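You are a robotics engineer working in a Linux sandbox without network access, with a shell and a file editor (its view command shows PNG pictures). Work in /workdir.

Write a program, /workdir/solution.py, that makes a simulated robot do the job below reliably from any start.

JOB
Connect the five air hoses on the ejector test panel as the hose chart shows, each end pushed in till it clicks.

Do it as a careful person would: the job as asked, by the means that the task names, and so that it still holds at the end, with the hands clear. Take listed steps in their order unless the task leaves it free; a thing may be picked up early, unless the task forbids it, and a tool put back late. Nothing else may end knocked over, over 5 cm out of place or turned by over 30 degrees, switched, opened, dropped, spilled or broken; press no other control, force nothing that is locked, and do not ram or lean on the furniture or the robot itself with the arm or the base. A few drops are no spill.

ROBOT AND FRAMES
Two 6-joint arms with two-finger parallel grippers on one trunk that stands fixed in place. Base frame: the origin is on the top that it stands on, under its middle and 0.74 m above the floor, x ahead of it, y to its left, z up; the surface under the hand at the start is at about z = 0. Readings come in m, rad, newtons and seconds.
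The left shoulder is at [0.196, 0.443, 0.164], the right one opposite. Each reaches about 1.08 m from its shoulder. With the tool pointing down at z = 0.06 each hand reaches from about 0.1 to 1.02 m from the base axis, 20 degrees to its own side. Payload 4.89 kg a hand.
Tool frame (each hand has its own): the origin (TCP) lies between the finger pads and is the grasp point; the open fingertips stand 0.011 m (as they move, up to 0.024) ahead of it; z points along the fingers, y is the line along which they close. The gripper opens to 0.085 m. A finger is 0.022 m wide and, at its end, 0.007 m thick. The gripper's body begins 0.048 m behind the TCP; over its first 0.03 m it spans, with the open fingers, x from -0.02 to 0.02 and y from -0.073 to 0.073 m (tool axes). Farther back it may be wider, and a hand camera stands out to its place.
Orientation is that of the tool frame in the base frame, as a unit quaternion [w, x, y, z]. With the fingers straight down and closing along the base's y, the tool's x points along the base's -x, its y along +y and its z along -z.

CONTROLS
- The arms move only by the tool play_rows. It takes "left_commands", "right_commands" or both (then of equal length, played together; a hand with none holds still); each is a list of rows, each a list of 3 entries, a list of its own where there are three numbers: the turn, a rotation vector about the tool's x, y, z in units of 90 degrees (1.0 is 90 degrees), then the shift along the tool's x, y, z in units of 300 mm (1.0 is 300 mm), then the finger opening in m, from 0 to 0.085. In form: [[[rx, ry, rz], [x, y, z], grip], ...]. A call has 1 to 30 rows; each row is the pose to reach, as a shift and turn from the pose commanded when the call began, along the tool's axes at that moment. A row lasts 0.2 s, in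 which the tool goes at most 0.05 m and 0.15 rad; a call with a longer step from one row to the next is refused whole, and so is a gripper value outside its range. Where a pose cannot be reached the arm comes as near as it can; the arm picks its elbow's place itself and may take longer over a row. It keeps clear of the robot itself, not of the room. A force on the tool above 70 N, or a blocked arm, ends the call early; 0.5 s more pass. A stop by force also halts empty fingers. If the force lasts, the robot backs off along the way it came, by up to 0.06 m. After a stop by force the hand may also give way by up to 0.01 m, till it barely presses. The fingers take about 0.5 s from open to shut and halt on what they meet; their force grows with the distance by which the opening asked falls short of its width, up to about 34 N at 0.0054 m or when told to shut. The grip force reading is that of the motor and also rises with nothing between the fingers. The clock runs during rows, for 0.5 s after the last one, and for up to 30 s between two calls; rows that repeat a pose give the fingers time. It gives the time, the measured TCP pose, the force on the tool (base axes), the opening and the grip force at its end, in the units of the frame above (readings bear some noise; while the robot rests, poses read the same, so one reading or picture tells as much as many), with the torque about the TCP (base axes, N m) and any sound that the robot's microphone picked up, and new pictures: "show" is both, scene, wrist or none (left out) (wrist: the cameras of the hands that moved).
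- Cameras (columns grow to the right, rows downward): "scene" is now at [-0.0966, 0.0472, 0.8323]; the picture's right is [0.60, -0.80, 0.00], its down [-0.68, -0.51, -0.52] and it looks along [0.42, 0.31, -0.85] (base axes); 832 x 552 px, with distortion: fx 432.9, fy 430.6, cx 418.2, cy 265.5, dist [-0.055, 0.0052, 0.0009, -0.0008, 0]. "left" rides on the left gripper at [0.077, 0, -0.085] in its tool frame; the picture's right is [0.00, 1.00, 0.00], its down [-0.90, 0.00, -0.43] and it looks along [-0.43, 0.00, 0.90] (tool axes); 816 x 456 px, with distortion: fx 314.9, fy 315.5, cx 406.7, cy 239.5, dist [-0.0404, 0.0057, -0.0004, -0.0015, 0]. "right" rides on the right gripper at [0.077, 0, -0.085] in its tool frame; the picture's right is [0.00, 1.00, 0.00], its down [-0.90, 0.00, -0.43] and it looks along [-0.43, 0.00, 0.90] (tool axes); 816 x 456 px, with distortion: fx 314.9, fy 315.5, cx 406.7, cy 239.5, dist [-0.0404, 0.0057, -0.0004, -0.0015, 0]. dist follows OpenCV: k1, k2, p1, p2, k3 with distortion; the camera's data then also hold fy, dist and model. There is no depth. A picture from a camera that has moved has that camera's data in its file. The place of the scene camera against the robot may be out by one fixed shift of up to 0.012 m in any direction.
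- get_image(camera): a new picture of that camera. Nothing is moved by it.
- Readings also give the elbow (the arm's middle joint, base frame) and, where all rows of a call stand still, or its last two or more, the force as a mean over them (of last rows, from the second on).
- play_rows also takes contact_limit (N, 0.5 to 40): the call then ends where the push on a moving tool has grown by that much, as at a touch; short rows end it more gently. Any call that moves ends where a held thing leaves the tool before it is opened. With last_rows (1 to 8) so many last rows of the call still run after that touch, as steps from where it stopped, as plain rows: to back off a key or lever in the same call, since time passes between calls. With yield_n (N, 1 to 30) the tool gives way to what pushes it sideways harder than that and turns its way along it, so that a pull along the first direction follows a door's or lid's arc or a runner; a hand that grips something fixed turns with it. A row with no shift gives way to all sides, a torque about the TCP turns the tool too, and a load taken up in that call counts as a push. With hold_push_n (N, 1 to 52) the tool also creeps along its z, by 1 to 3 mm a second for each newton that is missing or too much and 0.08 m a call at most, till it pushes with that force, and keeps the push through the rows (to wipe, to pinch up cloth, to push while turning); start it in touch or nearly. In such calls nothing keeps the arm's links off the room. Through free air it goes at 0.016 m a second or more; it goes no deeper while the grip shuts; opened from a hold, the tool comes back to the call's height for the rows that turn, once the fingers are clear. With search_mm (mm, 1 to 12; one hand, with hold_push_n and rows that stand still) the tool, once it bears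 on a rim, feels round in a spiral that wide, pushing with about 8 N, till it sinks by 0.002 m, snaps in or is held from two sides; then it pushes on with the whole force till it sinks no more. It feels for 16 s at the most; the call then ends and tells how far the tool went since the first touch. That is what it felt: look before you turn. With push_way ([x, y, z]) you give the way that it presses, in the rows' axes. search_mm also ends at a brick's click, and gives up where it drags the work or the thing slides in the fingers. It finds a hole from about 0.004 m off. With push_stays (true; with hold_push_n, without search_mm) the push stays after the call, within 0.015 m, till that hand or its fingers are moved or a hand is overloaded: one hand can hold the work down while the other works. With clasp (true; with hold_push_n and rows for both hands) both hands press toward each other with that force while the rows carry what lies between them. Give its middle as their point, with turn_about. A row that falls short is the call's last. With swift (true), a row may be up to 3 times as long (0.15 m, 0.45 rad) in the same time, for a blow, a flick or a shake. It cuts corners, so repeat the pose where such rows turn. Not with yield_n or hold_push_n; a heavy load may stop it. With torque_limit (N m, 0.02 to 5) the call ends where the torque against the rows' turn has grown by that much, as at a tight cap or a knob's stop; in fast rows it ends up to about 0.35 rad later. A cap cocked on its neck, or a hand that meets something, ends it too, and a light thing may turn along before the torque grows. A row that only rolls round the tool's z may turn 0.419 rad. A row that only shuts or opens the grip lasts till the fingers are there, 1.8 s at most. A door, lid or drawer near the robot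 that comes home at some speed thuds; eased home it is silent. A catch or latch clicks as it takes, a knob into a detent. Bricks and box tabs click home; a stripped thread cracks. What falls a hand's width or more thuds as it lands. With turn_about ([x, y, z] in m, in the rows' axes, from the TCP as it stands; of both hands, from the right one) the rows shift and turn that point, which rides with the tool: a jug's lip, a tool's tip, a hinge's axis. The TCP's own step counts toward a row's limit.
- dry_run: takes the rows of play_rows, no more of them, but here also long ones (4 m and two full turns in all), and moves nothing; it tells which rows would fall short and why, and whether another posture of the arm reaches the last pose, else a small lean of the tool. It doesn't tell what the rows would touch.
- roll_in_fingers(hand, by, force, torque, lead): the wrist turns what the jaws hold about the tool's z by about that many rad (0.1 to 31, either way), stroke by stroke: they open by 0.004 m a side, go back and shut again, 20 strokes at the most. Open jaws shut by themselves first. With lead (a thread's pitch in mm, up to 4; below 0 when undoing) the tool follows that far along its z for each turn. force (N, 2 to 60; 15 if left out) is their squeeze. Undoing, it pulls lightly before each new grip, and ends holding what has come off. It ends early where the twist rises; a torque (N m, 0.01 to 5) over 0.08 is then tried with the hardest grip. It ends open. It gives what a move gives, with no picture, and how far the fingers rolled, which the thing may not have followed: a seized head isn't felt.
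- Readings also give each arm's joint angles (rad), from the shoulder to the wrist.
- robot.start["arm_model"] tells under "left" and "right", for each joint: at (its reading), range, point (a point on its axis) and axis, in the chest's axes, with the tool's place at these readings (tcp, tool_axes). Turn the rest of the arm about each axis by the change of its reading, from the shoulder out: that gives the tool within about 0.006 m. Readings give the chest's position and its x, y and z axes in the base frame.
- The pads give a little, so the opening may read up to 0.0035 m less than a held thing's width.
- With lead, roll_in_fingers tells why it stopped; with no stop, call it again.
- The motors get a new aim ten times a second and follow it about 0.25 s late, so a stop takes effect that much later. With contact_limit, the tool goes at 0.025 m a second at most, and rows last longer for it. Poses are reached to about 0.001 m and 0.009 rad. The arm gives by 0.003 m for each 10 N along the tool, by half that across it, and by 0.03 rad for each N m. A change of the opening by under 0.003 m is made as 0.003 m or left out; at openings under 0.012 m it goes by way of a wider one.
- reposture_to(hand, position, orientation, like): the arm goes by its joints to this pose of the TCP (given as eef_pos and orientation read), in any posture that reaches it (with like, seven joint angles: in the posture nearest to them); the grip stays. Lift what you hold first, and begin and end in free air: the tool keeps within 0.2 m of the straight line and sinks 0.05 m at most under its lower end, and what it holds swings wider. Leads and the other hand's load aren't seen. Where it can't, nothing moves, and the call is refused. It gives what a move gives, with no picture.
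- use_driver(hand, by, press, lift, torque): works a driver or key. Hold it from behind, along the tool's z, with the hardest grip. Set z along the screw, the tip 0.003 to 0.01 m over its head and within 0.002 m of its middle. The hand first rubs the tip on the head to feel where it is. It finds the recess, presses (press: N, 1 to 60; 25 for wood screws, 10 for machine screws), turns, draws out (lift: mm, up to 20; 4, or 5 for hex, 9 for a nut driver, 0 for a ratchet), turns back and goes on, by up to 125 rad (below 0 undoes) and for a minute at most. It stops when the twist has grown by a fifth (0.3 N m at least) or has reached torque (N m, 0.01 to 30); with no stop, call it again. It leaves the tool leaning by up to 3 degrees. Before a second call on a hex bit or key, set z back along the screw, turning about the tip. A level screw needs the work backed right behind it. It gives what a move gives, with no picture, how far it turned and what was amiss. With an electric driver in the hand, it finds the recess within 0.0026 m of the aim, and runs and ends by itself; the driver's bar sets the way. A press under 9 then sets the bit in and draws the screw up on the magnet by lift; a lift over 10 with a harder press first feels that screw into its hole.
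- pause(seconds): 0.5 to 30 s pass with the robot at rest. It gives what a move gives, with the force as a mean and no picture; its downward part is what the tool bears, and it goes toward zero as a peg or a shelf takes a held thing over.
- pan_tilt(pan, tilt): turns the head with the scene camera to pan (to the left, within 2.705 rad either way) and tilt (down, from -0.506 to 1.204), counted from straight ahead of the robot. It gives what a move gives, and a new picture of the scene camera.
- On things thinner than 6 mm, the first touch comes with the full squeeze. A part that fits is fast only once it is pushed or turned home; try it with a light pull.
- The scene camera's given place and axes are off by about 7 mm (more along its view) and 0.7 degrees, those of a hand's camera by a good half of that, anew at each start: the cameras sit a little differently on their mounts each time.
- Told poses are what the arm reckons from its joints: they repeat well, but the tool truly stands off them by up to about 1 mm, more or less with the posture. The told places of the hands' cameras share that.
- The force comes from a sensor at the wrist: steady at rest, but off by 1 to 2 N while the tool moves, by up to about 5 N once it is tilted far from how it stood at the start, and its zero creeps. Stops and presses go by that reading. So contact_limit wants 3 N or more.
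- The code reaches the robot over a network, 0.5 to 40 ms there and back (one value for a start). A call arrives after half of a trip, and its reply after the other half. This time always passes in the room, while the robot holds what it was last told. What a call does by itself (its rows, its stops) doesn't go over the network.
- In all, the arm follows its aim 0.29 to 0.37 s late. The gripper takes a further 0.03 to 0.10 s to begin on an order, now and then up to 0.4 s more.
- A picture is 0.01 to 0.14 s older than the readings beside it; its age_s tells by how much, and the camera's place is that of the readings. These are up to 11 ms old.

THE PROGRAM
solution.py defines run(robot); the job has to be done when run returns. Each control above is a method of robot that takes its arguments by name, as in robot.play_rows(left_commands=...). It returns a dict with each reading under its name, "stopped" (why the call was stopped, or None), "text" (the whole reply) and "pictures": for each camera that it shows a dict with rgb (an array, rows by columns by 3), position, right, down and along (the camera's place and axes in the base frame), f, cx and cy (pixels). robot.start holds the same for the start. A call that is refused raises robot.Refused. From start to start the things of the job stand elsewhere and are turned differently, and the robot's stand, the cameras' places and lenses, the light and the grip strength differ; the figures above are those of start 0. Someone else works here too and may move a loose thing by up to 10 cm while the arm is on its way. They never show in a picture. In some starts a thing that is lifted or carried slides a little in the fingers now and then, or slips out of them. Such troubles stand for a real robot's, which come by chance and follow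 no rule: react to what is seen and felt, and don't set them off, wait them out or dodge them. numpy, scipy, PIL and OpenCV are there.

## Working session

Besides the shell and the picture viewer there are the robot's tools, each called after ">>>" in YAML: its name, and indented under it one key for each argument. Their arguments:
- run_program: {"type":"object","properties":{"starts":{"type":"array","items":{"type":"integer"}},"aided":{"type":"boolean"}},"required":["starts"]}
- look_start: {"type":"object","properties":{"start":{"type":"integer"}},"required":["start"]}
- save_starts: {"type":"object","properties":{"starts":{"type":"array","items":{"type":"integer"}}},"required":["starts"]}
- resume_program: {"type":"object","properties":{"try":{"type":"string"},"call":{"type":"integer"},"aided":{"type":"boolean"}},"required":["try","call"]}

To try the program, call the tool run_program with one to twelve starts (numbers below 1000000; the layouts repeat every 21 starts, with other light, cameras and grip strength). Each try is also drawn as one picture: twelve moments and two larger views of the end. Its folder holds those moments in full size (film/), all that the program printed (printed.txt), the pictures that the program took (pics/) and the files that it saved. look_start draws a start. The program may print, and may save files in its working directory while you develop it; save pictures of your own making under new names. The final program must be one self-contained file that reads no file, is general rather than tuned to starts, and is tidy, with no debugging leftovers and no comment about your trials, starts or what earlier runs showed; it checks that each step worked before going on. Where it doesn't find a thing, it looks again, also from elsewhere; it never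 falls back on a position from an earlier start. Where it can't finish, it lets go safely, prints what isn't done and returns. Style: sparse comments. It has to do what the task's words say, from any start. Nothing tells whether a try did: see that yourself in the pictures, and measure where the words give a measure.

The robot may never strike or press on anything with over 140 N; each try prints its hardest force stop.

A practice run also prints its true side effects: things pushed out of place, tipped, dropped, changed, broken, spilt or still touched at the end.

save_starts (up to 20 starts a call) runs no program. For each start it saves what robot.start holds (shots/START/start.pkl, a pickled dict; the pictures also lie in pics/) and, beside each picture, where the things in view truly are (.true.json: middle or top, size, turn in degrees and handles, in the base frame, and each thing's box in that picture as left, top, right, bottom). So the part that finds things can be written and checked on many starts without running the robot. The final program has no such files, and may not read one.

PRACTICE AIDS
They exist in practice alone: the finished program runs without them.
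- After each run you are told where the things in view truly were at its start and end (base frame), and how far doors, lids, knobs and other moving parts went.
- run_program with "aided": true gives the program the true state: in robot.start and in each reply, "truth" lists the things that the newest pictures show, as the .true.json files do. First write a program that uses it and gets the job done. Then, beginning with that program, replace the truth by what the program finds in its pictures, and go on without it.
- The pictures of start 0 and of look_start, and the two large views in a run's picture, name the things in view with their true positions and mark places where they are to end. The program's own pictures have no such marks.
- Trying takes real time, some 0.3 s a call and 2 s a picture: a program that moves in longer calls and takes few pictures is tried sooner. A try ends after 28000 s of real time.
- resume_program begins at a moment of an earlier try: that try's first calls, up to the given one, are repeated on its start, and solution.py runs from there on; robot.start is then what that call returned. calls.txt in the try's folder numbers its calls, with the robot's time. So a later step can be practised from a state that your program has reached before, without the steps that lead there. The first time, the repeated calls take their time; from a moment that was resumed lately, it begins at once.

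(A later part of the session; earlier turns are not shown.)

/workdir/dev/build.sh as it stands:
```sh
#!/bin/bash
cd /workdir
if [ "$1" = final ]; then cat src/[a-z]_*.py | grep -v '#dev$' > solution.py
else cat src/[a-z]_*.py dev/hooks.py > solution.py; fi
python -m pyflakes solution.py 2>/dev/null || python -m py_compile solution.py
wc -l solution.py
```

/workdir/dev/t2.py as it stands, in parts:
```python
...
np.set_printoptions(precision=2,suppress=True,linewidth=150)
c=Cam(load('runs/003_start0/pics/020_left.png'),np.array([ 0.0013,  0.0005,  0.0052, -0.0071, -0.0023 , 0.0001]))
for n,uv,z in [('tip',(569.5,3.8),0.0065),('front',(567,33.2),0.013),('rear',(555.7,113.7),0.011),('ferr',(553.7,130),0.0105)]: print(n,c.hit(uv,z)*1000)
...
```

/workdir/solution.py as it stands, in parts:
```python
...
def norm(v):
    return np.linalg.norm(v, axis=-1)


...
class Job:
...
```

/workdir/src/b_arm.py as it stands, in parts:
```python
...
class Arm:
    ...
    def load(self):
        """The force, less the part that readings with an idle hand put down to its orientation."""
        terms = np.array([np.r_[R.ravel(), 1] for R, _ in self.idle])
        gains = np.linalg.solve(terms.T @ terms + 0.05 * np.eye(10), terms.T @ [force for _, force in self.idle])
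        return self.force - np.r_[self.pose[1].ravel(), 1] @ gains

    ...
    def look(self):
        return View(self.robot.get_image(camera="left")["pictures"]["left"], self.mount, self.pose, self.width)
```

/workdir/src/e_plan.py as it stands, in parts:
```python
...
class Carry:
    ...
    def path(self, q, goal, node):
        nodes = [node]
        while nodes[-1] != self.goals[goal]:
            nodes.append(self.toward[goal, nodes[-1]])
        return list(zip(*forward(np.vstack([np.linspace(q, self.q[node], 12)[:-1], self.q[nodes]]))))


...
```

View /workdir/dev/m1.png

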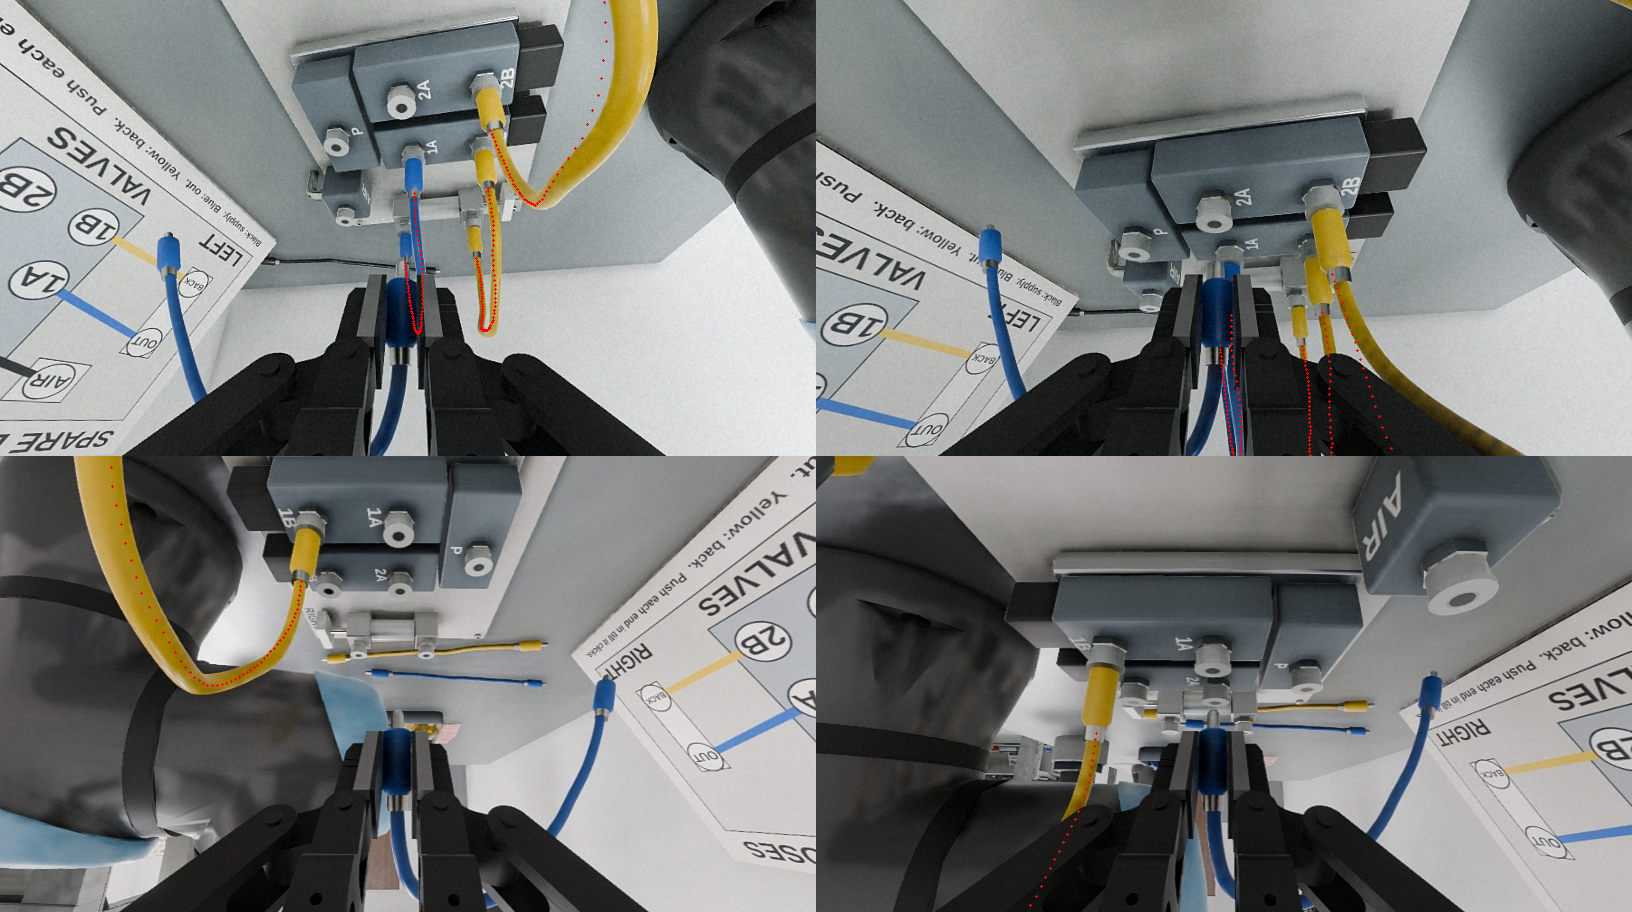

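```bash
cd /workdir; ls runs/046_start1003/pics | grep png | tr '\n' ' ' | sed 's/_left.png//g'; cat runs/046_start1003/pics/003_left.json
```

```text
000 000_right.png 000_scene.png 003 006 008 011 013 016 020 023 025 028 030 033 044 047 052 055 057 060 086 089 091 094 096 098 1022 1024 1026 1029 1031 1033 1035 1037 1039 1041 1053 1055 1060 1062 1064 1066 1086 1088 1090 1093 1095 1097 1099 109 1110 1112 111 1131 1133 1135 135 137 139 141 144 147 150 152 154 157 159 161 172 174 179 181 183 185 207 209 211 214 216 218 229 231 253 256 258 261 264 267 269 271 273 285 287 292 294 297 299 322 324 326 328 330 333 344 346 366 368 370 374 376 379 381 383 385 388 390 392 403 405 409 411 416 419 421 423 488 490 492 504 506 508 519 521 524 526 528 530 532 542 544 546 548 552 554 556 567 569 571 574 577 579 581 593 595 597 600 602 604 606 616 618 620 622 625 627 629 641 643 645 647 649 651 655 657 659 661 663 674 676 682 684 717 719 722 724 726 728 730 742 744 748 750 752 754 772 774 777 780 782 784 795 797 801 803 805 807 828 830 832 835 837 839 841 843 845 847 864 866 869 871 873 875 877 879 881 893 895 899 901 903 905 958 960 962 965 967 969 971 973 975 977 986 988 993 995 997 999 {"position": [0.3004, 0.4104, 0.3585], "right": [0.0012, 1.0, 0.0017], "down": [1.0, -0.0012, -0.0005], "along": [-0.0005, 0.0017, -1.0], "f": 314.9, "cx": 406.7, "cy": 239.5, "fy": 315.5, "dist": [-0.0404, 0.0057, -0.0004, -0.0015, 0], "model": "radial", "age_s": 0.049}
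```

```bash
cd /workdir; cat > dev/p.py <<'E'
# p.py RUN call... -> dev/m1.png from a run's own pictures, by the number in calls.txt
import cv2, numpy as np, sys, glob, os
d=glob.glob(f'/workdir/runs/{sys.argv[1]}*')[0]
calls=[int(l.split()[0]) for l in open(d+'/calls.txt') if 'get_image' in l]
files=sorted(glob.glob(d+'/pics/*_left.png'),key=lambda p:int(os.path.basename(p).split('_')[0]))[1:]
ims=[]
for c in map(int,sys.argv[2:]):
    im=cv2.imread(files[calls.index(c)]); cv2.putText(im,str(c),(10,30),0,1,(0,0,255),2); ims.append(im)
if len(ims)%2: ims.append(0*ims[0])
cv2.imwrite('/workdir/dev/m1.png',np.vstack([np.hstack(ims[i:i+2]) for i in range(0,len(ims),2)]))
E
python dev/p.py 046_start1003 371 373 375 438 440 442
```

```text
(no output)
```

View /workdir/dev/m1.png

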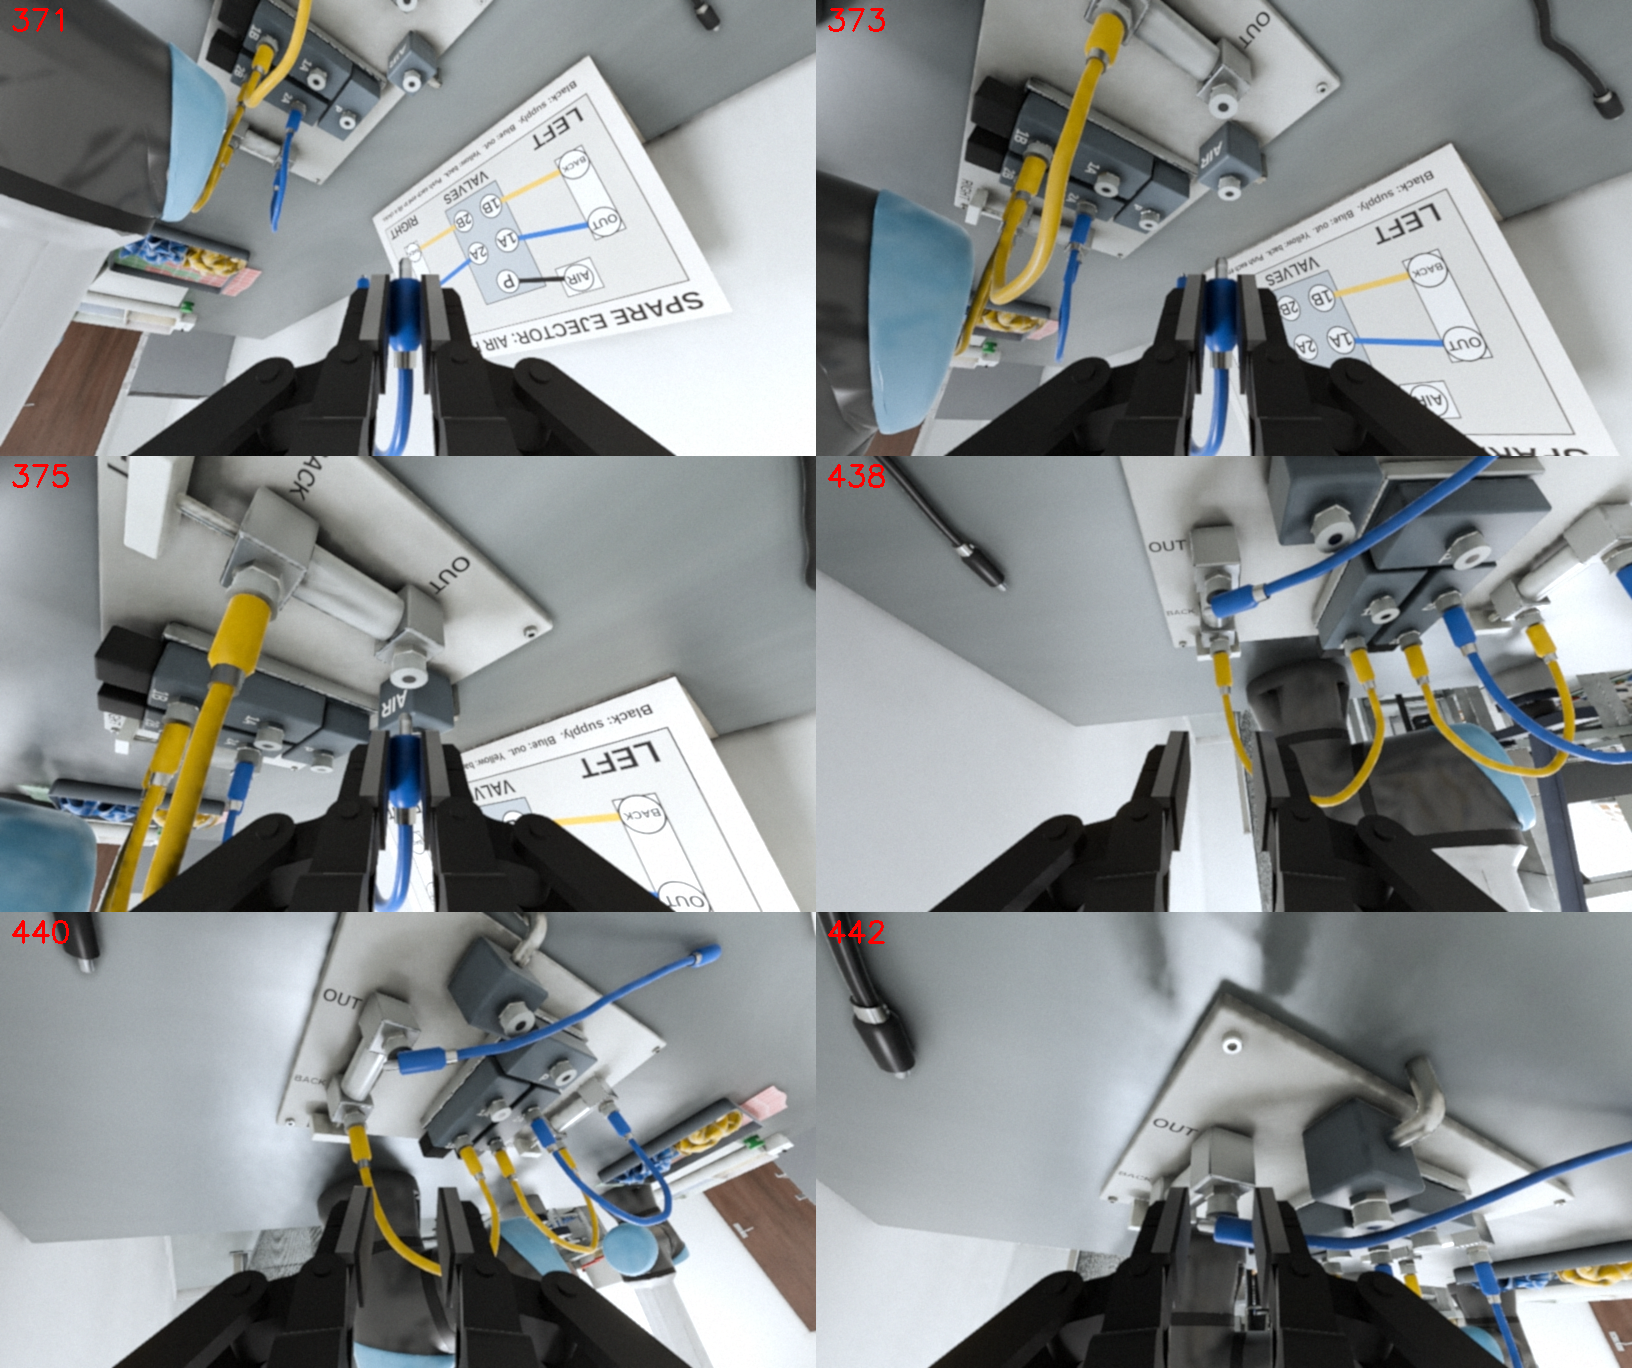

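```bash
cd /workdir; dev/build.sh; cat >> solution.py <<'E'

def run(robot):
    job = Job(robot); arm = job.arm
    r = robot.get_image(camera='left')
    p, R = arm.pose
    print('pose', p, 'R', R.ravel(), 'F', arm.force, 'M', robot.start['left_moment'], 'w', arm.width, robot.start['left_gripper_force'])
    for t in r['truth']:
        if t['name'] == 'blue hose end' and norm(np.array(t['centre']) - p) < 0.04:
            print(t, 'in tool', R.T @ (np.array(t['centre']) - p))
E
```

```text
1933 solution.py
```

>>> resume_program:
  try: "046_start1003"
  call: 377
  aided: true

```text
start 1003: the program ran to its end; ended at 715 s after 1 calls; force stops 0; side effects: hose blue two a end0 is still touched; hose yellow one b is still touched; hose yellow two b is still touched; picture: runs/048_start1003/film.png
truly, at the start (base frame, m): black hose middle [0.468, 0.693, 0.004]; black hose end middle [0.334, 0.688, 0.007], turned -88.0 degrees; black hose end middle [0.601, 0.712, 0.007], turned -81.0 degrees; blue hose middle [0.27, 0.645, 0.004]; blue hose end middle [0.142, 0.684, 0.007], turned -104.0 degrees; blue hose end middle [0.4, 0.609, 0.007], turned -109.0 degrees; yellow hose middle [0.398, 0.707, 0.004]; yellow hose end middle [0.265, 0.691, 0.006], turned -84.0 degrees; yellow hose end middle [0.529, 0.736, 0.006], turned -77.0 degrees; blue hose middle [0.325, 0.101, 0.004]; blue hose end middle [0.196, 0.065, 0.006], turned -73.0 degrees; blue hose end middle [0.453, 0.144, 0.006], turned -73.0 degrees; yellow hose middle [0.378, 0.187, 0.004]; yellow hose end middle [0.248, 0.155, 0.007], turned -75.0 degrees; yellow hose end middle [0.507, 0.225, 0.007], turned -75.0 degrees; yellow cloth middle [0.344, -0.187, 0.021],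 its own corners [[0.382, -0.146, 0.055], [0.292, -0.112, 0.03], [0.294, -0.246, 0.005], [0.382, -0.28, 0.014]], 29% lying open
truly, at the end (base frame, m): black hose middle [0.468, 0.693, 0.004]; blue hose middle [0.337, 0.322, 0.136]; blue hose end middle [0.345, 0.267, 0.063], turned -74.0 degrees; blue hose end middle [0.32, 0.378, 0.069], turned 40.0 degrees; yellow hose middle [0.271, 0.321, 0.137]; yellow hose end middle [0.27, 0.379, 0.07], turned 151.0 degrees; yellow hose end middle [0.275, 0.268, 0.063], turned -142.0 degrees; blue hose middle [0.389, 0.456, 0.099]; blue hose end middle [0.346, 0.538, 0.075], turned -150.0 degrees; blue hose end middle [0.433, 0.372, 0.016], turned -157.0 degrees; yellow hose middle [0.275, 0.482, 0.136]; yellow hose end middle [0.27, 0.426, 0.07], turned 59.0 degrees; yellow hose end middle [0.275, 0.538, 0.063], turned -3.0 degrees; hose chart middle [0.642, 0.402, 0.133], turned -90.0 degrees; yellow cloth middle [0.344, -0.187, 0.021], its own corners [[0.382, -0.146, 0.055], [0.292, -0.112, 0.03], [0.294, -0.246, 0.005], [0.382, -0.28, 0.014]], 29% lying open; laundry tray middle [0.275, -0.255, 0.015], turned -90.0 degrees
pose [0.3351 0.55   0.0916] R [-0.5273  0.7629  0.374   0.6204  0.6465 -0.444  -0.5805 -0.0021 -0.8142] F [-0.74  1.12  1.59] M [0.01, 0.07, -0.02] w 0.0128 43.1
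{'name': 'blue hose end', 'centre': [0.346, 0.538, 0.075], 'size': [0.013, 0.013, 0.036], 'yaw': -150.0, 'tilt': 16, 'foot_top_z': [0.055, 0.094]} in tool [-0.0036  0.0006  0.0229]
```

>>> resume_program:
  try: "046_start1003"
  call: 383
  aided: true

```text
start 1003: the program ran to its end; ended at 723 s after 1 calls; force stops 0; side effects: hose blue two a end0 is still touched; hose yellow one b is still touched; hose yellow two b is still touched; picture: runs/049_start1003/film.png
truly, at the start (base frame, m): black hose middle [0.468, 0.693, 0.004]; black hose end middle [0.334, 0.688, 0.007], turned -88.0 degrees; black hose end middle [0.601, 0.712, 0.007], turned -81.0 degrees; blue hose middle [0.27, 0.645, 0.004]; blue hose end middle [0.142, 0.684, 0.007], turned -104.0 degrees; blue hose end middle [0.4, 0.609, 0.007], turned -109.0 degrees; yellow hose middle [0.398, 0.707, 0.004]; yellow hose end middle [0.265, 0.691, 0.006], turned -84.0 degrees; yellow hose end middle [0.529, 0.736, 0.006], turned -77.0 degrees; blue hose middle [0.325, 0.101, 0.004]; blue hose end middle [0.196, 0.065, 0.006], turned -73.0 degrees; blue hose end middle [0.453, 0.144, 0.006], turned -73.0 degrees; yellow hose middle [0.378, 0.187, 0.004]; yellow hose end middle [0.248, 0.155, 0.007], turned -75.0 degrees; yellow hose end middle [0.507, 0.225, 0.007], turned -75.0 degrees; yellow cloth middle [0.344, -0.187, 0.021], its own corners [[0.382, -0.146, 0.055], [0.292, -0.112, 0.03], [0.294, -0.246, 0.005], [0.382, -0.28, 0.014]], 29% lying open
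truly, at the end (base frame, m): black hose middle [0.468, 0.693, 0.004]; blue hose middle [0.337, 0.322, 0.136]; blue hose end middle [0.345, 0.267, 0.063], turned -74.0 degrees; blue hose end middle [0.32, 0.378, 0.069], turned 40.0 degrees; yellow hose middle [0.271, 0.321, 0.137]; yellow hose end middle [0.27, 0.379, 0.07], turned 151.0 degrees; yellow hose end middle [0.275, 0.268, 0.063], turned -142.0 degrees; blue hose middle [0.388, 0.455, 0.096]; blue hose end middle [0.345, 0.539, 0.072], turned -151.0 degrees; blue hose end middle [0.433, 0.371, 0.016], turned -157.0 degrees; yellow hose middle [0.274, 0.482, 0.137]; yellow hose end middle [0.27, 0.426, 0.07], turned 59.0 degrees; yellow hose end middle [0.275, 0.538, 0.063], turned -3.0 degrees; hose chart middle [0.642, 0.402, 0.133], turned -90.0 degrees; yellow cloth middle [0.344, -0.187, 0.021], its own corners [[0.382, -0.146, 0.055], [0.292, -0.112, 0.03], [0.294, -0.246, 0.005], [0.382, -0.28, 0.014]], 29% lying open; laundry tray middle [0.275, -0.255, 0.015], turned -90.0 degrees
pose [0.3342 0.5508 0.0886] R [-0.523   0.7675  0.3706  0.6282  0.641  -0.441  -0.576   0.0022 -0.8174] F [-1.37 -1.93 12.42] M [-0.14, 0.04, 0.0] w 0.0128 43.1
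{'name': 'blue hose end', 'centre': [0.345, 0.539, 0.072], 'size': [0.013, 0.013, 0.036], 'yaw': -151.0, 'tilt': 17, 'foot_top_z': [0.052, 0.091]} in tool [-0.0035  0.0007  0.0228]
```

>>> resume_program:
  try: "046_start1003"
  call: 398
  aided: true

```text
start 1003: the program ran to its end; ended at 740 s after 1 calls; force stops 0; side effects: hose blue two a end0 is still touched; hose yellow one b is still touched; hose yellow two b is still touched; picture: runs/050_start1003/film.png
truly, at the start (base frame, m): black hose middle [0.468, 0.693, 0.004]; black hose end middle [0.334, 0.688, 0.007], turned -88.0 degrees; black hose end middle [0.601, 0.712, 0.007], turned -81.0 degrees; blue hose middle [0.27, 0.645, 0.004]; blue hose end middle [0.142, 0.684, 0.007], turned -104.0 degrees; blue hose end middle [0.4, 0.609, 0.007], turned -109.0 degrees; yellow hose middle [0.398, 0.707, 0.004]; yellow hose end middle [0.265, 0.691, 0.006], turned -84.0 degrees; yellow hose end middle [0.529, 0.736, 0.006], turned -77.0 degrees; blue hose middle [0.325, 0.101, 0.004]; blue hose end middle [0.196, 0.065, 0.006], turned -73.0 degrees; blue hose end middle [0.453, 0.144, 0.006], turned -73.0 degrees; yellow hose middle [0.378, 0.187, 0.004]; yellow hose end middle [0.248, 0.155, 0.007], turned -75.0 degrees; yellow hose end middle [0.507, 0.225, 0.007], turned -75.0 degrees; yellow cloth middle [0.344, -0.187, 0.021], its own corners [[0.382, -0.146, 0.055], [0.292, -0.112, 0.03], [0.294, -0.246, 0.005], [0.382, -0.28, 0.014]], 29% lying open
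truly, at the end (base frame, m): blue hose middle [0.337, 0.322, 0.136]; blue hose end middle [0.345, 0.267, 0.063], turned -74.0 degrees; blue hose end middle [0.32, 0.378, 0.069], turned 40.0 degrees; yellow hose middle [0.271, 0.321, 0.137]; yellow hose end middle [0.27, 0.379, 0.07], turned 151.0 degrees; yellow hose end middle [0.275, 0.268, 0.063], turned -142.0 degrees; blue hose middle [0.392, 0.451, 0.095]; blue hose end middle [0.348, 0.534, 0.069], turned -151.0 degrees; blue hose end middle [0.437, 0.366, 0.016], turned -156.0 degrees; yellow hose middle [0.274, 0.48, 0.137]; yellow hose end middle [0.27, 0.426, 0.07], turned 59.0 degrees; yellow hose end middle [0.275, 0.538, 0.063], turned -3.0 degrees; hose chart middle [0.642, 0.402, 0.133], turned -90.0 degrees; yellow cloth middle [0.344, -0.187, 0.021], its own corners [[0.382, -0.146, 0.055], [0.292, -0.112, 0.03], [0.294, -0.246, 0.005], [0.382, -0.28, 0.014]], 29% lying open; laundry tray middle [0.275, -0.255, 0.015], turned -90.0 degrees; blue cloth middle [0.219, -0.189, 0.02], its own corners [[0.287, -0.112, 0.009], [0.167, -0.113, 0.027], [0.14, -0.243, 0.03], [0.295, -0.252, 0.009]], 33% lying open
pose [0.3378 0.5463 0.0854] R [-0.5227  0.7688  0.3685  0.6248  0.6395 -0.448  -0.5801 -0.0039 -0.8146] F [-1.31 -1.78 24.41] M [-0.42, -0.07, -0.07] w 0.0128 43.1
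{'name': 'blue hose end', 'centre': [0.348, 0.534, 0.069], 'size': [0.013, 0.013, 0.036], 'yaw': -151.0, 'tilt': 17, 'foot_top_z': [0.049, 0.089]} in tool [-0.0035  0.      0.0226]
```

```bash
cd /workdir; sed -n 338,356p runs/046_start1003/calls.txt | tr '\n' ';'; echo; sed -n 440,470p runs/046_start1003/calls.txt | tr '\n' ';'; python dev/p.py 046_start1003 344 346 356 358; cat runs/047_start1003/log.txt | grep -n "hold\|   held\|sight\| grip " | sed -n 55,75p | cut -c1-220
```

```text
338 626.1 s get_image;339 632.4 s play_rows;340 632.4 s get_image;341 636.7 s play_rows;342 636.7 s get_image;343 639.2 s play_rows;344 639.2 s get_image;345 642.6 s play_rows;346 642.6 s get_image;347 643.7 s play_rows;348 645.9 s play_rows;349 647.1 s play_rows;350 648.3 s play_rows;351 649.9 s play_rows;352 650.8 s play_rows;353 662.7 s play_rows;354 670.5 s play_rows;355 673.1 s play_rows;356 673.1 s get_image;
440 805.2 s get_image;441 807.0 s play_rows;442 807.0 s get_image;443 808.1 s play_rows;444 808.9 s play_rows;445 809.7 s play_rows;446 811.1 s play_rows;447 812.0 s play_rows;448 812.8 s play_rows;449 818.6 s play_rows;450 819.4 s play_rows;451 826.1 s play_rows;452 829.3 s play_rows;453 829.3 s get_image;454 832.2 s play_rows;455 832.2 s get_image;456 834.1 s play_rows;457 834.2 s get_image;458 837.6 s play_rows;459 839.2 s play_rows;460 840.9 s play_rows;461 842.3 s play_rows;462 844.6 s play_rows;463 846.5 s play_rows;464 848.1 s play_rows;465 853.9 s play_rows;466 854.9 s play_rows;467 859.0 s play_rows;468 859.0 s get_image;469 864.8 s play_rows;470 864.8 s get_image;226:[382 707s p99]    sight 0.0633 -0.7804 0.4477 0.2793
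227:[384 709s p100]    held err [-0.6  1.  -0.7] yaw -120/-9.0 tilt 0.2/1 (true flop -43 reach 0.168 dz -0.059)
228:[384 709s p100]    sight -0.0412 -0.7226 0.5093 0.2383
253:[415 754s p105]   grip 0.0000 [0.4715 0.6612 0.0374] lean 0.6100 depth 0.0095 skew 0.0000 roll [0.8619 0.1896 0.4702] back [0.8619 0.1896 0.4702]
256:[422 764s p106]   hold ([-0.0009  0.      0.0229], 0.6125)
257:[423 764s p107]    held err [ 0.9  0.9 -0.8] yaw 47/-76.0 tilt 32.6/33
263:[430 785s p108]    held err [ 0.4 -0.2 -0.9] yaw -146/-108.0 tilt 0.3/1 (true flop 109 reach 0.163 dz -0.066, true flop 101 reach 0.050 dz -0.059, true flop -93 reach 0.112 dz -0.066)
264:[430 785s p108]    sight -0.6931 -0.8728 0.4563 0.1604
265:[432 786s p109]    held err [ 0.7 -0.  -0.9] yaw -152/-108.0 tilt 0.3/1 (true flop 109 reach 0.163 dz -0.034, true flop 100 reach 0.050 dz -0.027, true flop -93 reach 0.112 dz -0.034)
266:[432 786s p109]    sight -0.8258 -0.7919 0.4599 0.1382
289:[471 858s p118]   grip 0.7142 [0.5849 0.71   0.0252] lean 0.7850 depth 0.0057 skew 0.0000 roll [ 0.     -0.0002  1.    ] back [ 0.     -0.0002  1.    ]
292:[478 873s p119]   hold ([-0.0009  0.      0.026 ], 0.7883)
293:[479 873s p120]    held err [ 1.4 -0.  -0.9] yaw 10/-80.0 tilt 90.0/90
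294:[487 903s p122]    held err [ 0.8 -0.1 -1.9] yaw 162/79.0 tilt 0.5/1 (true flop 75 reach 0.173 dz -0.049) belief 2.4113
296:[494 919s p124]    held err [-0.4 -0.3 -1.3] yaw 95/-41.0 tilt 0.2/1 (true flop 68 reach 0.165 dz -0.064) belief 2.4921
298:[496 922s p125]    held err [-1.2 -0.7 -1.8] yaw 95/-44.0 tilt 0.2/3 (true flop 62 reach 0.166 dz -0.067)
299:[496 922s p125]    sight -0.6586 0.7505 0.4358 0.0644
300:[498 925s p126]    held err [-0.9 -0.5 -1.6] yaw 95/-44.0 tilt 0.2/3 (true flop 62 reach 0.166 dz -0.066)
301:[498 925s p126]    sight -0.9126 0.7822 0.4616 0.0667
324:[527 970s p131]   grip 0.1679 [0.4434 0.2443 0.0372] lean 0.6100 depth 0.0095 skew 0.0000 roll [-0.1311 -0.8846  0.4476] back [-0.1311 -0.8846  0.4476]
327:[533 979s p132]   hold ([-0.0004  0.      0.0224], 0.6089)
```

>>> resume_program:
  try: "046_start1003"
  call: 452
  aided: true

```text
start 1003: the program ran to its end; ended at 829 s after 1 calls; force stops 0; side effects: none; picture: runs/051_start1003/film.png
truly, at the start (base frame, m): black hose middle [0.468, 0.693, 0.004]; black hose end middle [0.334, 0.688, 0.007], turned -88.0 degrees; black hose end middle [0.601, 0.712, 0.007], turned -81.0 degrees; blue hose middle [0.27, 0.645, 0.004]; blue hose end middle [0.142, 0.684, 0.007], turned -104.0 degrees; blue hose end middle [0.4, 0.609, 0.007], turned -109.0 degrees; yellow hose middle [0.398, 0.707, 0.004]; yellow hose end middle [0.265, 0.691, 0.006], turned -84.0 degrees; yellow hose end middle [0.529, 0.736, 0.006], turned -77.0 degrees; blue hose middle [0.325, 0.101, 0.004]; blue hose end middle [0.196, 0.065, 0.006], turned -73.0 degrees; blue hose end middle [0.453, 0.144, 0.006], turned -73.0 degrees; yellow hose middle [0.378, 0.187, 0.004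]; yellow hose end middle [0.248, 0.155, 0.007], turned -75.0 degrees; yellow hose end middle [0.507, 0.225, 0.007], turned -75.0 degrees; yellow cloth middle [0.344, -0.187, 0.021], its own corners [[0.382, -0.146, 0.055], [0.292, -0.112, 0.03], [0.294, -0.246, 0.005], [0.382, -0.28, 0.014]], 29% lying open
truly, at the end (base frame, m): black hose middle [0.468, 0.693, 0.004]; black hose end middle [0.334, 0.688, 0.007], turned -88.0 degrees; blue hose middle [0.337, 0.322, 0.136]; blue hose end middle [0.345, 0.267, 0.063], turned -74.0 degrees; blue hose end middle [0.32, 0.378, 0.069], turned 40.0 degrees; yellow hose middle [0.271, 0.321, 0.137]; yellow hose end middle [0.27, 0.379, 0.07], turned 151.0 degrees; yellow hose end middle [0.275, 0.267, 0.063], turned -142.0 degrees; blue hose middle [0.419, 0.423, 0.045]; blue hose end middle [0.35, 0.534, 0.062], turned -142.0 degrees; blue hose end middle [0.482, 0.311, 0.009], turned -154.0 degrees; yellow hose middle [0.273, 0.481, 0.137]; yellow hose end middle [0.27, 0.426, 0.07], turned 58.0 degrees; yellow hose end middle [0.274, 0.537, 0.063], turned -5.0 degrees; hose chart middle [0.642, 0.402, 0.133], turned -90.0 degrees; yellow cloth middle [0.344, -0.187, 0.021], its own corners [[0.382, -0.146, 0.055], [0.292, -0.112, 0.03], [0.294, -0.246, 0.005], [0.382, -0.28, 0.014]], 29% lying open
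pose [0.3705 0.5737 0.165 ] R [-0.5962  0.8012 -0.052   0.6665  0.4578 -0.5884 -0.4476 -0.3855 -0.8069] F [0.58 0.44 1.48] M [0.12, 0.06, -0.04] w 0.0265 0.1
```

```bash
cd /workdir; python dev/p.py 046_start1003 342 344 346 356 362 369; grep -E " grip |hold|held|refine|standoff" runs/047_start1003/log.txt | awk '{n=substr($1,2)+0; if(n>350&&n<386) print}' | cut -c1-220
```

```text
[359 656s p92]   refine [0.1955 0.0656 0.0066] [-0.9557 -0.2943 -0.0086] (1.0000, 1.0000) err [-0.5  0.6  0.6] yaw -163/-73.0 tilt 89.5/90
[359 656s p92]   grip 0.5700 [0.2131 0.071  0.0232] lean 0.6100 depth 0.0057 skew 0.0000 roll [ 0.0001 -0.0003  1.    ] back [ 0.0001 -0.0003  1.    ]
[361 658s p93]   standoff [0.1953 0.0655 0.0067] [-0.9562 -0.2925 -0.0132] (1.0000, 1.0000, 0.8545) err [-0.7  0.5  0.7] yaw -163/-73.0 tilt 89.2/90
[366 666s p93]   hold ([-0.0035  0.      0.0248], 0.6069)
[367 666s p94]    held err [-0.8 -0.2 -0.8] yaw -163/-72.0 tilt 90.0/91
[374 693s p96]    held err [-0.4  0.2 -1.2] yaw 176/-9.0 tilt 0.3/1 (true flop -44 reach 0.167 dz -0.056) belief 2.5794
[380 703s p98]    held err [-0.2  0.7 -1. ] yaw -120/-9.0 tilt 0.2/1 (true flop -40 reach 0.165 dz -0.062) belief 2.4560
[382 707s p99]    held err [-0.1  0.8 -0.6] yaw -120/-9.0 tilt 0.2/1 (true flop -43 reach 0.165 dz -0.061)
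[384 709s p100]    held err [-0.6  1.  -0.7] yaw -120/-9.0 tilt 0.2/1 (true flop -43 reach 0.168 dz -0.059)
```

View /workdir/dev/m1.png

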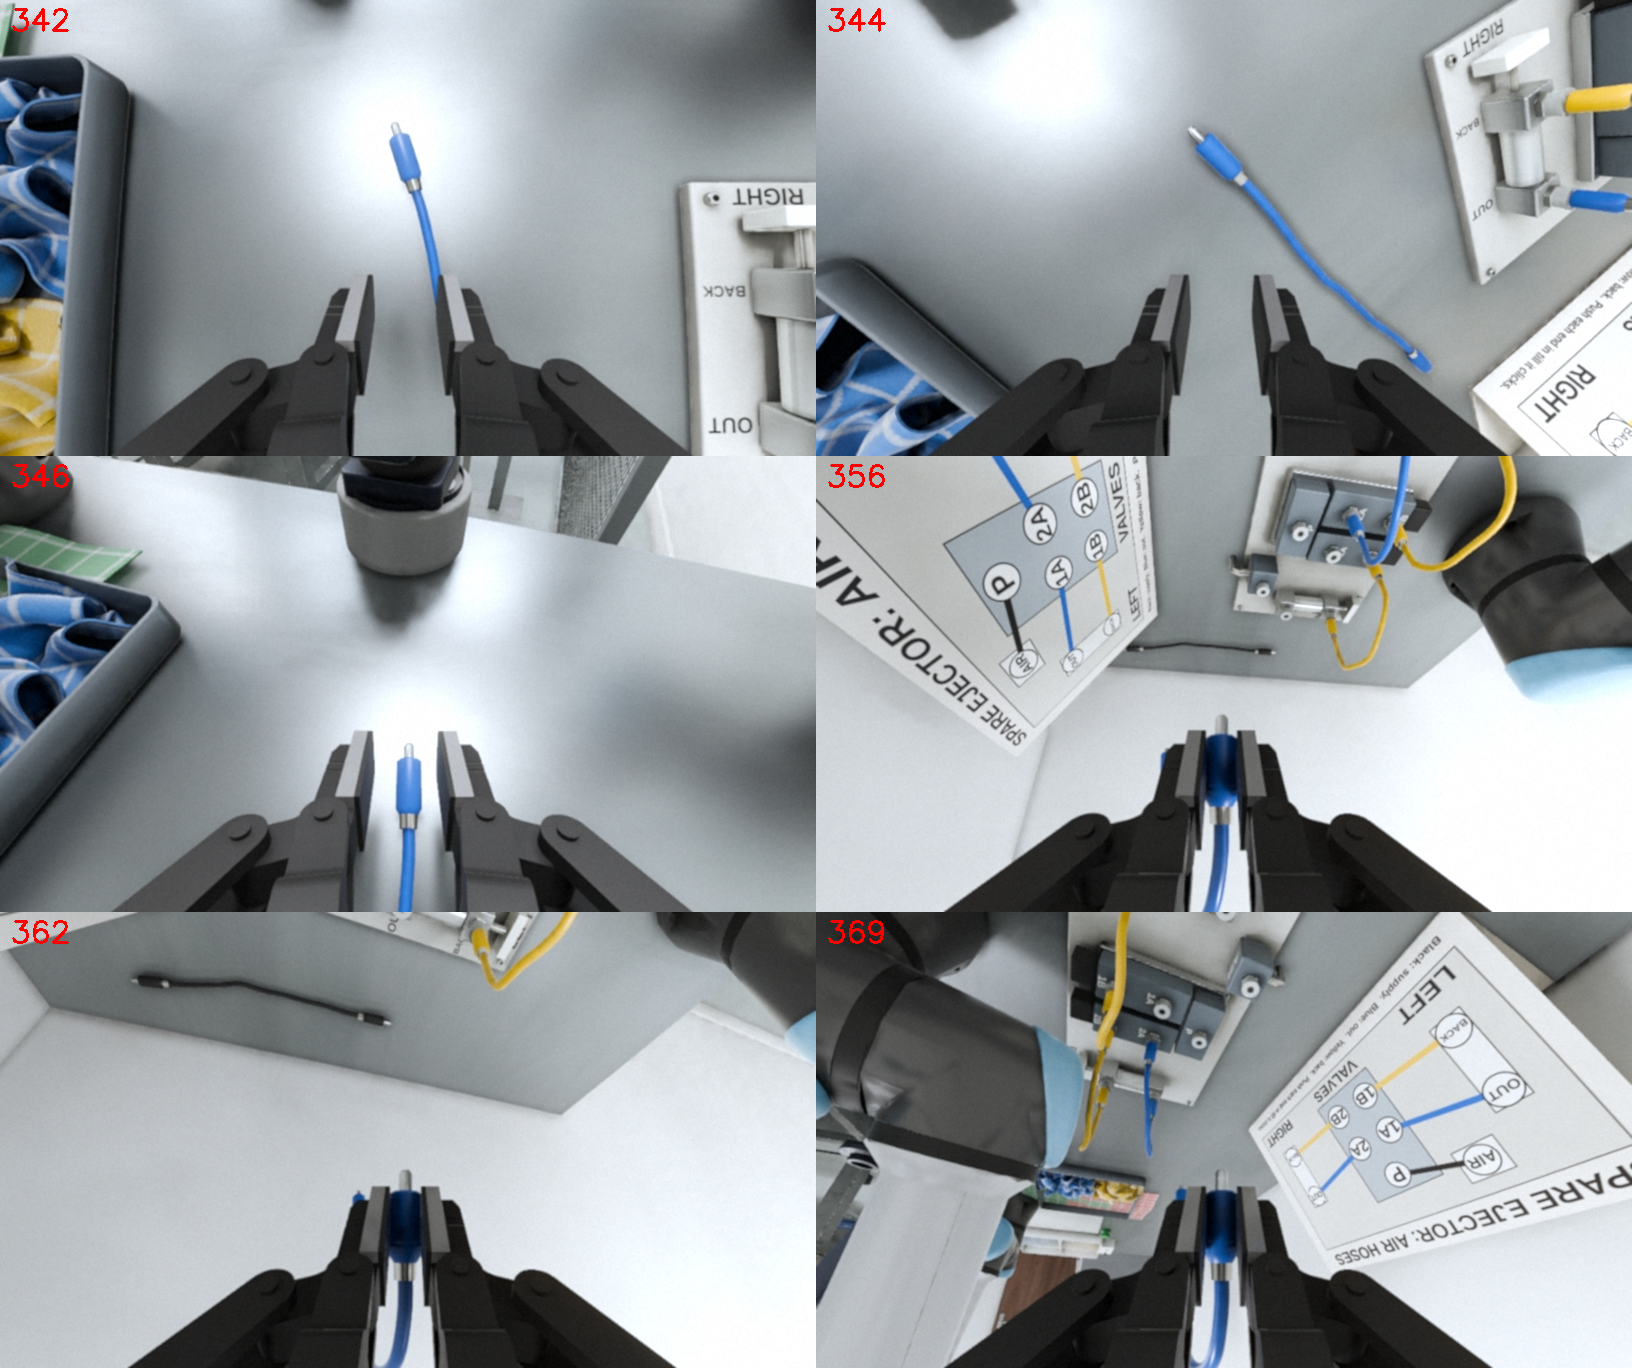

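>>> resume_program:
  try: "046_start1003"
  call: 350
  aided: true

```text
start 1003: the program ran to its end; ended at 648 s after 1 calls; force stops 0; side effects: none; picture: runs/052_start1003/film.png
truly, at the start (base frame, m): black hose middle [0.468, 0.693, 0.004]; black hose end middle [0.334, 0.688, 0.007], turned -88.0 degrees; black hose end middle [0.601, 0.712, 0.007], turned -81.0 degrees; blue hose middle [0.27, 0.645, 0.004]; blue hose end middle [0.142, 0.684, 0.007], turned -104.0 degrees; blue hose end middle [0.4, 0.609, 0.007], turned -109.0 degrees; yellow hose middle [0.398, 0.707, 0.004]; yellow hose end middle [0.265, 0.691, 0.006], turned -84.0 degrees; yellow hose end middle [0.529, 0.736, 0.006], turned -77.0 degrees; blue hose middle [0.325, 0.101, 0.004]; blue hose end middle [0.196, 0.065, 0.006], turned -73.0 degrees; blue hose end middle [0.453, 0.144, 0.006], turned -73.0 degrees; yellow hose middle [0.378, 0.187, 0.004]; yellow hose end middle [0.248, 0.155, 0.007], turned -75.0 degrees; yellow hose end middle [0.507, 0.225, 0.007], turned -75.0 degrees; yellow cloth middle [0.344, -0.187, 0.021], its own corners [[0.382, -0.146, 0.055], [0.292, -0.112, 0.03], [0.294, -0.246, 0.005], [0.382, -0.28, 0.014]], 29% lying open
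truly, at the end (base frame, m): black hose end middle [0.334, 0.688, 0.007], turned -88.0 degrees; blue hose middle [0.337, 0.322, 0.136]; blue hose end middle [0.345, 0.267, 0.063], turned -74.0 degrees; yellow hose middle [0.27, 0.321, 0.138]; yellow hose end middle [0.275, 0.268, 0.063], turned -142.0 degrees; blue hose middle [0.325, 0.101, 0.004]; blue hose end middle [0.196, 0.065, 0.006], turned -73.0 degrees; blue hose end middle [0.453, 0.144, 0.006], turned -73.0 degrees; blue cloth middle [0.219, -0.189, 0.02], its own corners [[0.287, -0.112, 0.009], [0.167, -0.113, 0.027], [0.14, -0.243, 0.03], [0.295, -0.252, 0.009]], 33% lying open; yellow cloth middle [0.344, -0.187, 0.021], its own corners [[0.382, -0.146, 0.055], [0.292, -0.112, 0.03], [0.294, -0.246, 0.005], [0.382, -0.28, 0.014]], 29% lying open; laundry tray middle [0.275, -0.255, 0.015], turned -90.0 degrees
pose [0.2109 0.0694 0.0248] R [-0.6196 -0.2888 -0.7298 -0.1925  0.9574 -0.2154  0.7609  0.0071 -0.6488] F [ 1.    0.44 -0.46] M [-0.04, 0.16, 0.01] w 0.0244 0.1
{'name': 'blue hose end', 'centre': [0.196, 0.065, 0.006], 'size': [0.013, 0.013, 0.036], 'yaw': -73.0, 'tilt': 90, 'foot_top_z': [-0.001, 0.014]} in tool [-0.0042 -0.      0.024 ]
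```

>>> resume_program:
  try: "046_start1003"
  call: 351
  aided: true

```text
start 1003: the program ran to its end; ended at 650 s after 1 calls; force stops 0; side effects: hose blue two a end0 is still touched; picture: runs/053_start1003/film.png
truly, at the start (base frame, m): black hose middle [0.468, 0.693, 0.004]; black hose end middle [0.334, 0.688, 0.007], turned -88.0 degrees; black hose end middle [0.601, 0.712, 0.007], turned -81.0 degrees; blue hose middle [0.27, 0.645, 0.004]; blue hose end middle [0.142, 0.684, 0.007], turned -104.0 degrees; blue hose end middle [0.4, 0.609, 0.007], turned -109.0 degrees; yellow hose middle [0.398, 0.707, 0.004]; yellow hose end middle [0.265, 0.691, 0.006], turned -84.0 degrees; yellow hose end middle [0.529, 0.736, 0.006], turned -77.0 degrees; blue hose middle [0.325, 0.101, 0.004]; blue hose end middle [0.196, 0.065, 0.006], turned -73.0 degrees; blue hose end middle [0.453, 0.144, 0.006], turned -73.0 degrees; yellow hose middle [0.378, 0.187, 0.004]; yellow hose end middle [0.248, 0.155, 0.007], turned -75.0 degrees; yellow hose end middle [0.507, 0.225, 0.007], turned -75.0 degrees; yellow cloth middle [0.344, -0.187, 0.021], its own corners [[0.382, -0.146, 0.055], [0.292, -0.112, 0.03], [0.294, -0.246, 0.005], [0.382, -0.28, 0.014]], 29% lying open
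truly, at the end (base frame, m): black hose end middle [0.334, 0.688, 0.007], turned -88.0 degrees; blue hose middle [0.337, 0.322, 0.136]; blue hose end middle [0.345, 0.267, 0.063], turned -74.0 degrees; yellow hose middle [0.27, 0.321, 0.138]; yellow hose end middle [0.275, 0.268, 0.063], turned -142.0 degrees; blue hose middle [0.325, 0.101, 0.004]; blue hose end middle [0.196, 0.065, 0.006], turned -73.0 degrees; blue hose end middle [0.453, 0.144, 0.006], turned -73.0 degrees; blue cloth middle [0.219, -0.189, 0.02], its own corners [[0.287, -0.112, 0.009], [0.167, -0.113, 0.027], [0.14, -0.243, 0.03], [0.295, -0.252, 0.009]], 33% lying open; yellow cloth middle [0.344, -0.187, 0.021], its own corners [[0.382, -0.146, 0.055], [0.292, -0.112, 0.03], [0.294, -0.246, 0.005], [0.382, -0.28, 0.014]], 29% lying open; laundry tray middle [0.275, -0.255, 0.015], turned -90.0 degrees
pose [0.211  0.0694 0.0248] R [-0.6196 -0.2888 -0.7298 -0.1925  0.9574 -0.2154  0.7609  0.0071 -0.6488] F [ 1.05  0.5  -0.12] M [-0.03, 0.13, 0.02] w 0.0128 43.1
{'name': 'blue hose end', 'centre': [0.196, 0.065, 0.006], 'size': [0.013, 0.013, 0.036], 'yaw': -73.0, 'tilt': 90, 'foot_top_z': [-0.001, 0.014]} in tool [-0.0042 -0.      0.0241]
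```

>>> resume_program:
  try: "046_start1003"
  call: 353
  aided: true

```text
start 1003: the program ran to its end; ended at 663 s after 1 calls; force stops 0; side effects: hose blue two a end0 is still touched; picture: runs/054_start1003/film.png
truly, at the start (base frame, m): black hose middle [0.468, 0.693, 0.004]; black hose end middle [0.334, 0.688, 0.007], turned -88.0 degrees; black hose end middle [0.601, 0.712, 0.007], turned -81.0 degrees; blue hose middle [0.27, 0.645, 0.004]; blue hose end middle [0.142, 0.684, 0.007], turned -104.0 degrees; blue hose end middle [0.4, 0.609, 0.007], turned -109.0 degrees; yellow hose middle [0.398, 0.707, 0.004]; yellow hose end middle [0.265, 0.691, 0.006], turned -84.0 degrees; yellow hose end middle [0.529, 0.736, 0.006], turned -77.0 degrees; blue hose middle [0.325, 0.101, 0.004]; blue hose end middle [0.196, 0.065, 0.006], turned -73.0 degrees; blue hose end middle [0.453, 0.144, 0.006], turned -73.0 degrees; yellow hose middle [0.378, 0.187, 0.004]; yellow hose end middle [0.248, 0.155, 0.007], turned -75.0 degrees; yellow hose end middle [0.507, 0.225, 0.007], turned -75.0 degrees; yellow cloth middle [0.344, -0.187, 0.021], its own corners [[0.382, -0.146, 0.055], [0.292, -0.112, 0.03], [0.294, -0.246, 0.005], [0.382, -0.28, 0.014]], 29% lying open
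truly, at the end (base frame, m): black hose middle [0.468, 0.693, 0.004]; black hose end middle [0.334, 0.688, 0.007], turned -88.0 degrees; black hose end middle [0.601, 0.712, 0.007], turned -81.0 degrees; blue hose middle [0.337, 0.322, 0.136]; blue hose end middle [0.345, 0.267, 0.063], turned -74.0 degrees; blue hose end middle [0.32, 0.378, 0.069], turned 40.0 degrees; yellow hose middle [0.27, 0.321, 0.138]; yellow hose end middle [0.27, 0.379, 0.07], turned 151.0 degrees; yellow hose end middle [0.275, 0.268, 0.063], turned -142.0 degrees; blue hose middle [0.293, 0.09, 0.241]; blue hose end middle [0.196, 0.064, 0.311], turned -73.0 degrees; blue hose end middle [0.344, 0.106, 0.122], turned -66.0 degrees; yellow hose middle [0.275, 0.483, 0.136]; yellow hose end middle [0.27, 0.426, 0.07], turned 59.0 degrees; yellow hose end middle [0.275, 0.538, 0.063], turned -3.0 degrees; yellow cloth middle [0.344, -0.187, 0.021], its own corners [[0.382, -0.146, 0.055], [0.292, -0.112, 0.03], [0.294, -0.246, 0.005], [0.382, -0.28, 0.014]], 29% lying open
pose [0.2108 0.0685 0.3293] R [-0.6196 -0.2888 -0.7298 -0.1925  0.9574 -0.2154  0.7609  0.0071 -0.6488] F [ 1.1  0.8 -1.2] M [-0.09, 0.23, 0.01] w 0.0128 42.9
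{'name': 'blue hose end', 'centre': [0.196, 0.064, 0.311], 'size': [0.013, 0.013, 0.036], 'yaw': -73.0, 'tilt': 90, 'foot_top_z': [0.303, 0.319]} in tool [-0.0039 -0.0002  0.0236]
```

```bash
cd /workdir; python - <<'E'
import cv2, numpy as np, glob, os, pickle
def runpic(run,c):
    d=glob.glob(f'/workdir/runs/{run}*')[0]
    calls=[int(l.split()[0]) for l in open(d+'/calls.txt') if 'get_image' in l]
    files=sorted(glob.glob(d+'/pics/*_left.png'),key=lambda p:int(os.path.basename(p).split('_')[0]))[1:]
    return cv2.imread(files[calls.index(c)])
def last(run):
    d=glob.glob(f'/workdir/runs/{run}*')[0]
    files=sorted(glob.glob(d+'/pics/*_left.png'),key=lambda p:int(os.path.basename(p).split('_')[0]))
    return cv2.imread(files[-1])
def v(run,n):
    d=pickle.load(open(glob.glob(f'/workdir/runs/{run}*/v_{n:03d}.pkl')[0],'rb'))
    return cv2.imdecode(d['pic']['rgb'],1)[:,:,::-1].copy()
ims=[('351',last('053')),('353',last('054')),('356',runpic('046_start1003',356)),('375',runpic('046_start1003',375)),('047 grip',v('047',94)),('047 seat',v('047',100))]
out=[]
for n,im in ims:
    c=cv2.resize(im[240:420,372:442],None,fx=4,fy=4,interpolation=cv2.INTER_CUBIC)
    cv2.putText(c,n,(5,25),0,0.8,(0,0,255),2); out.append(c)
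cv2.imwrite('dev/m1.png',np.hstack(out))
E
```

```text
(no output)
```

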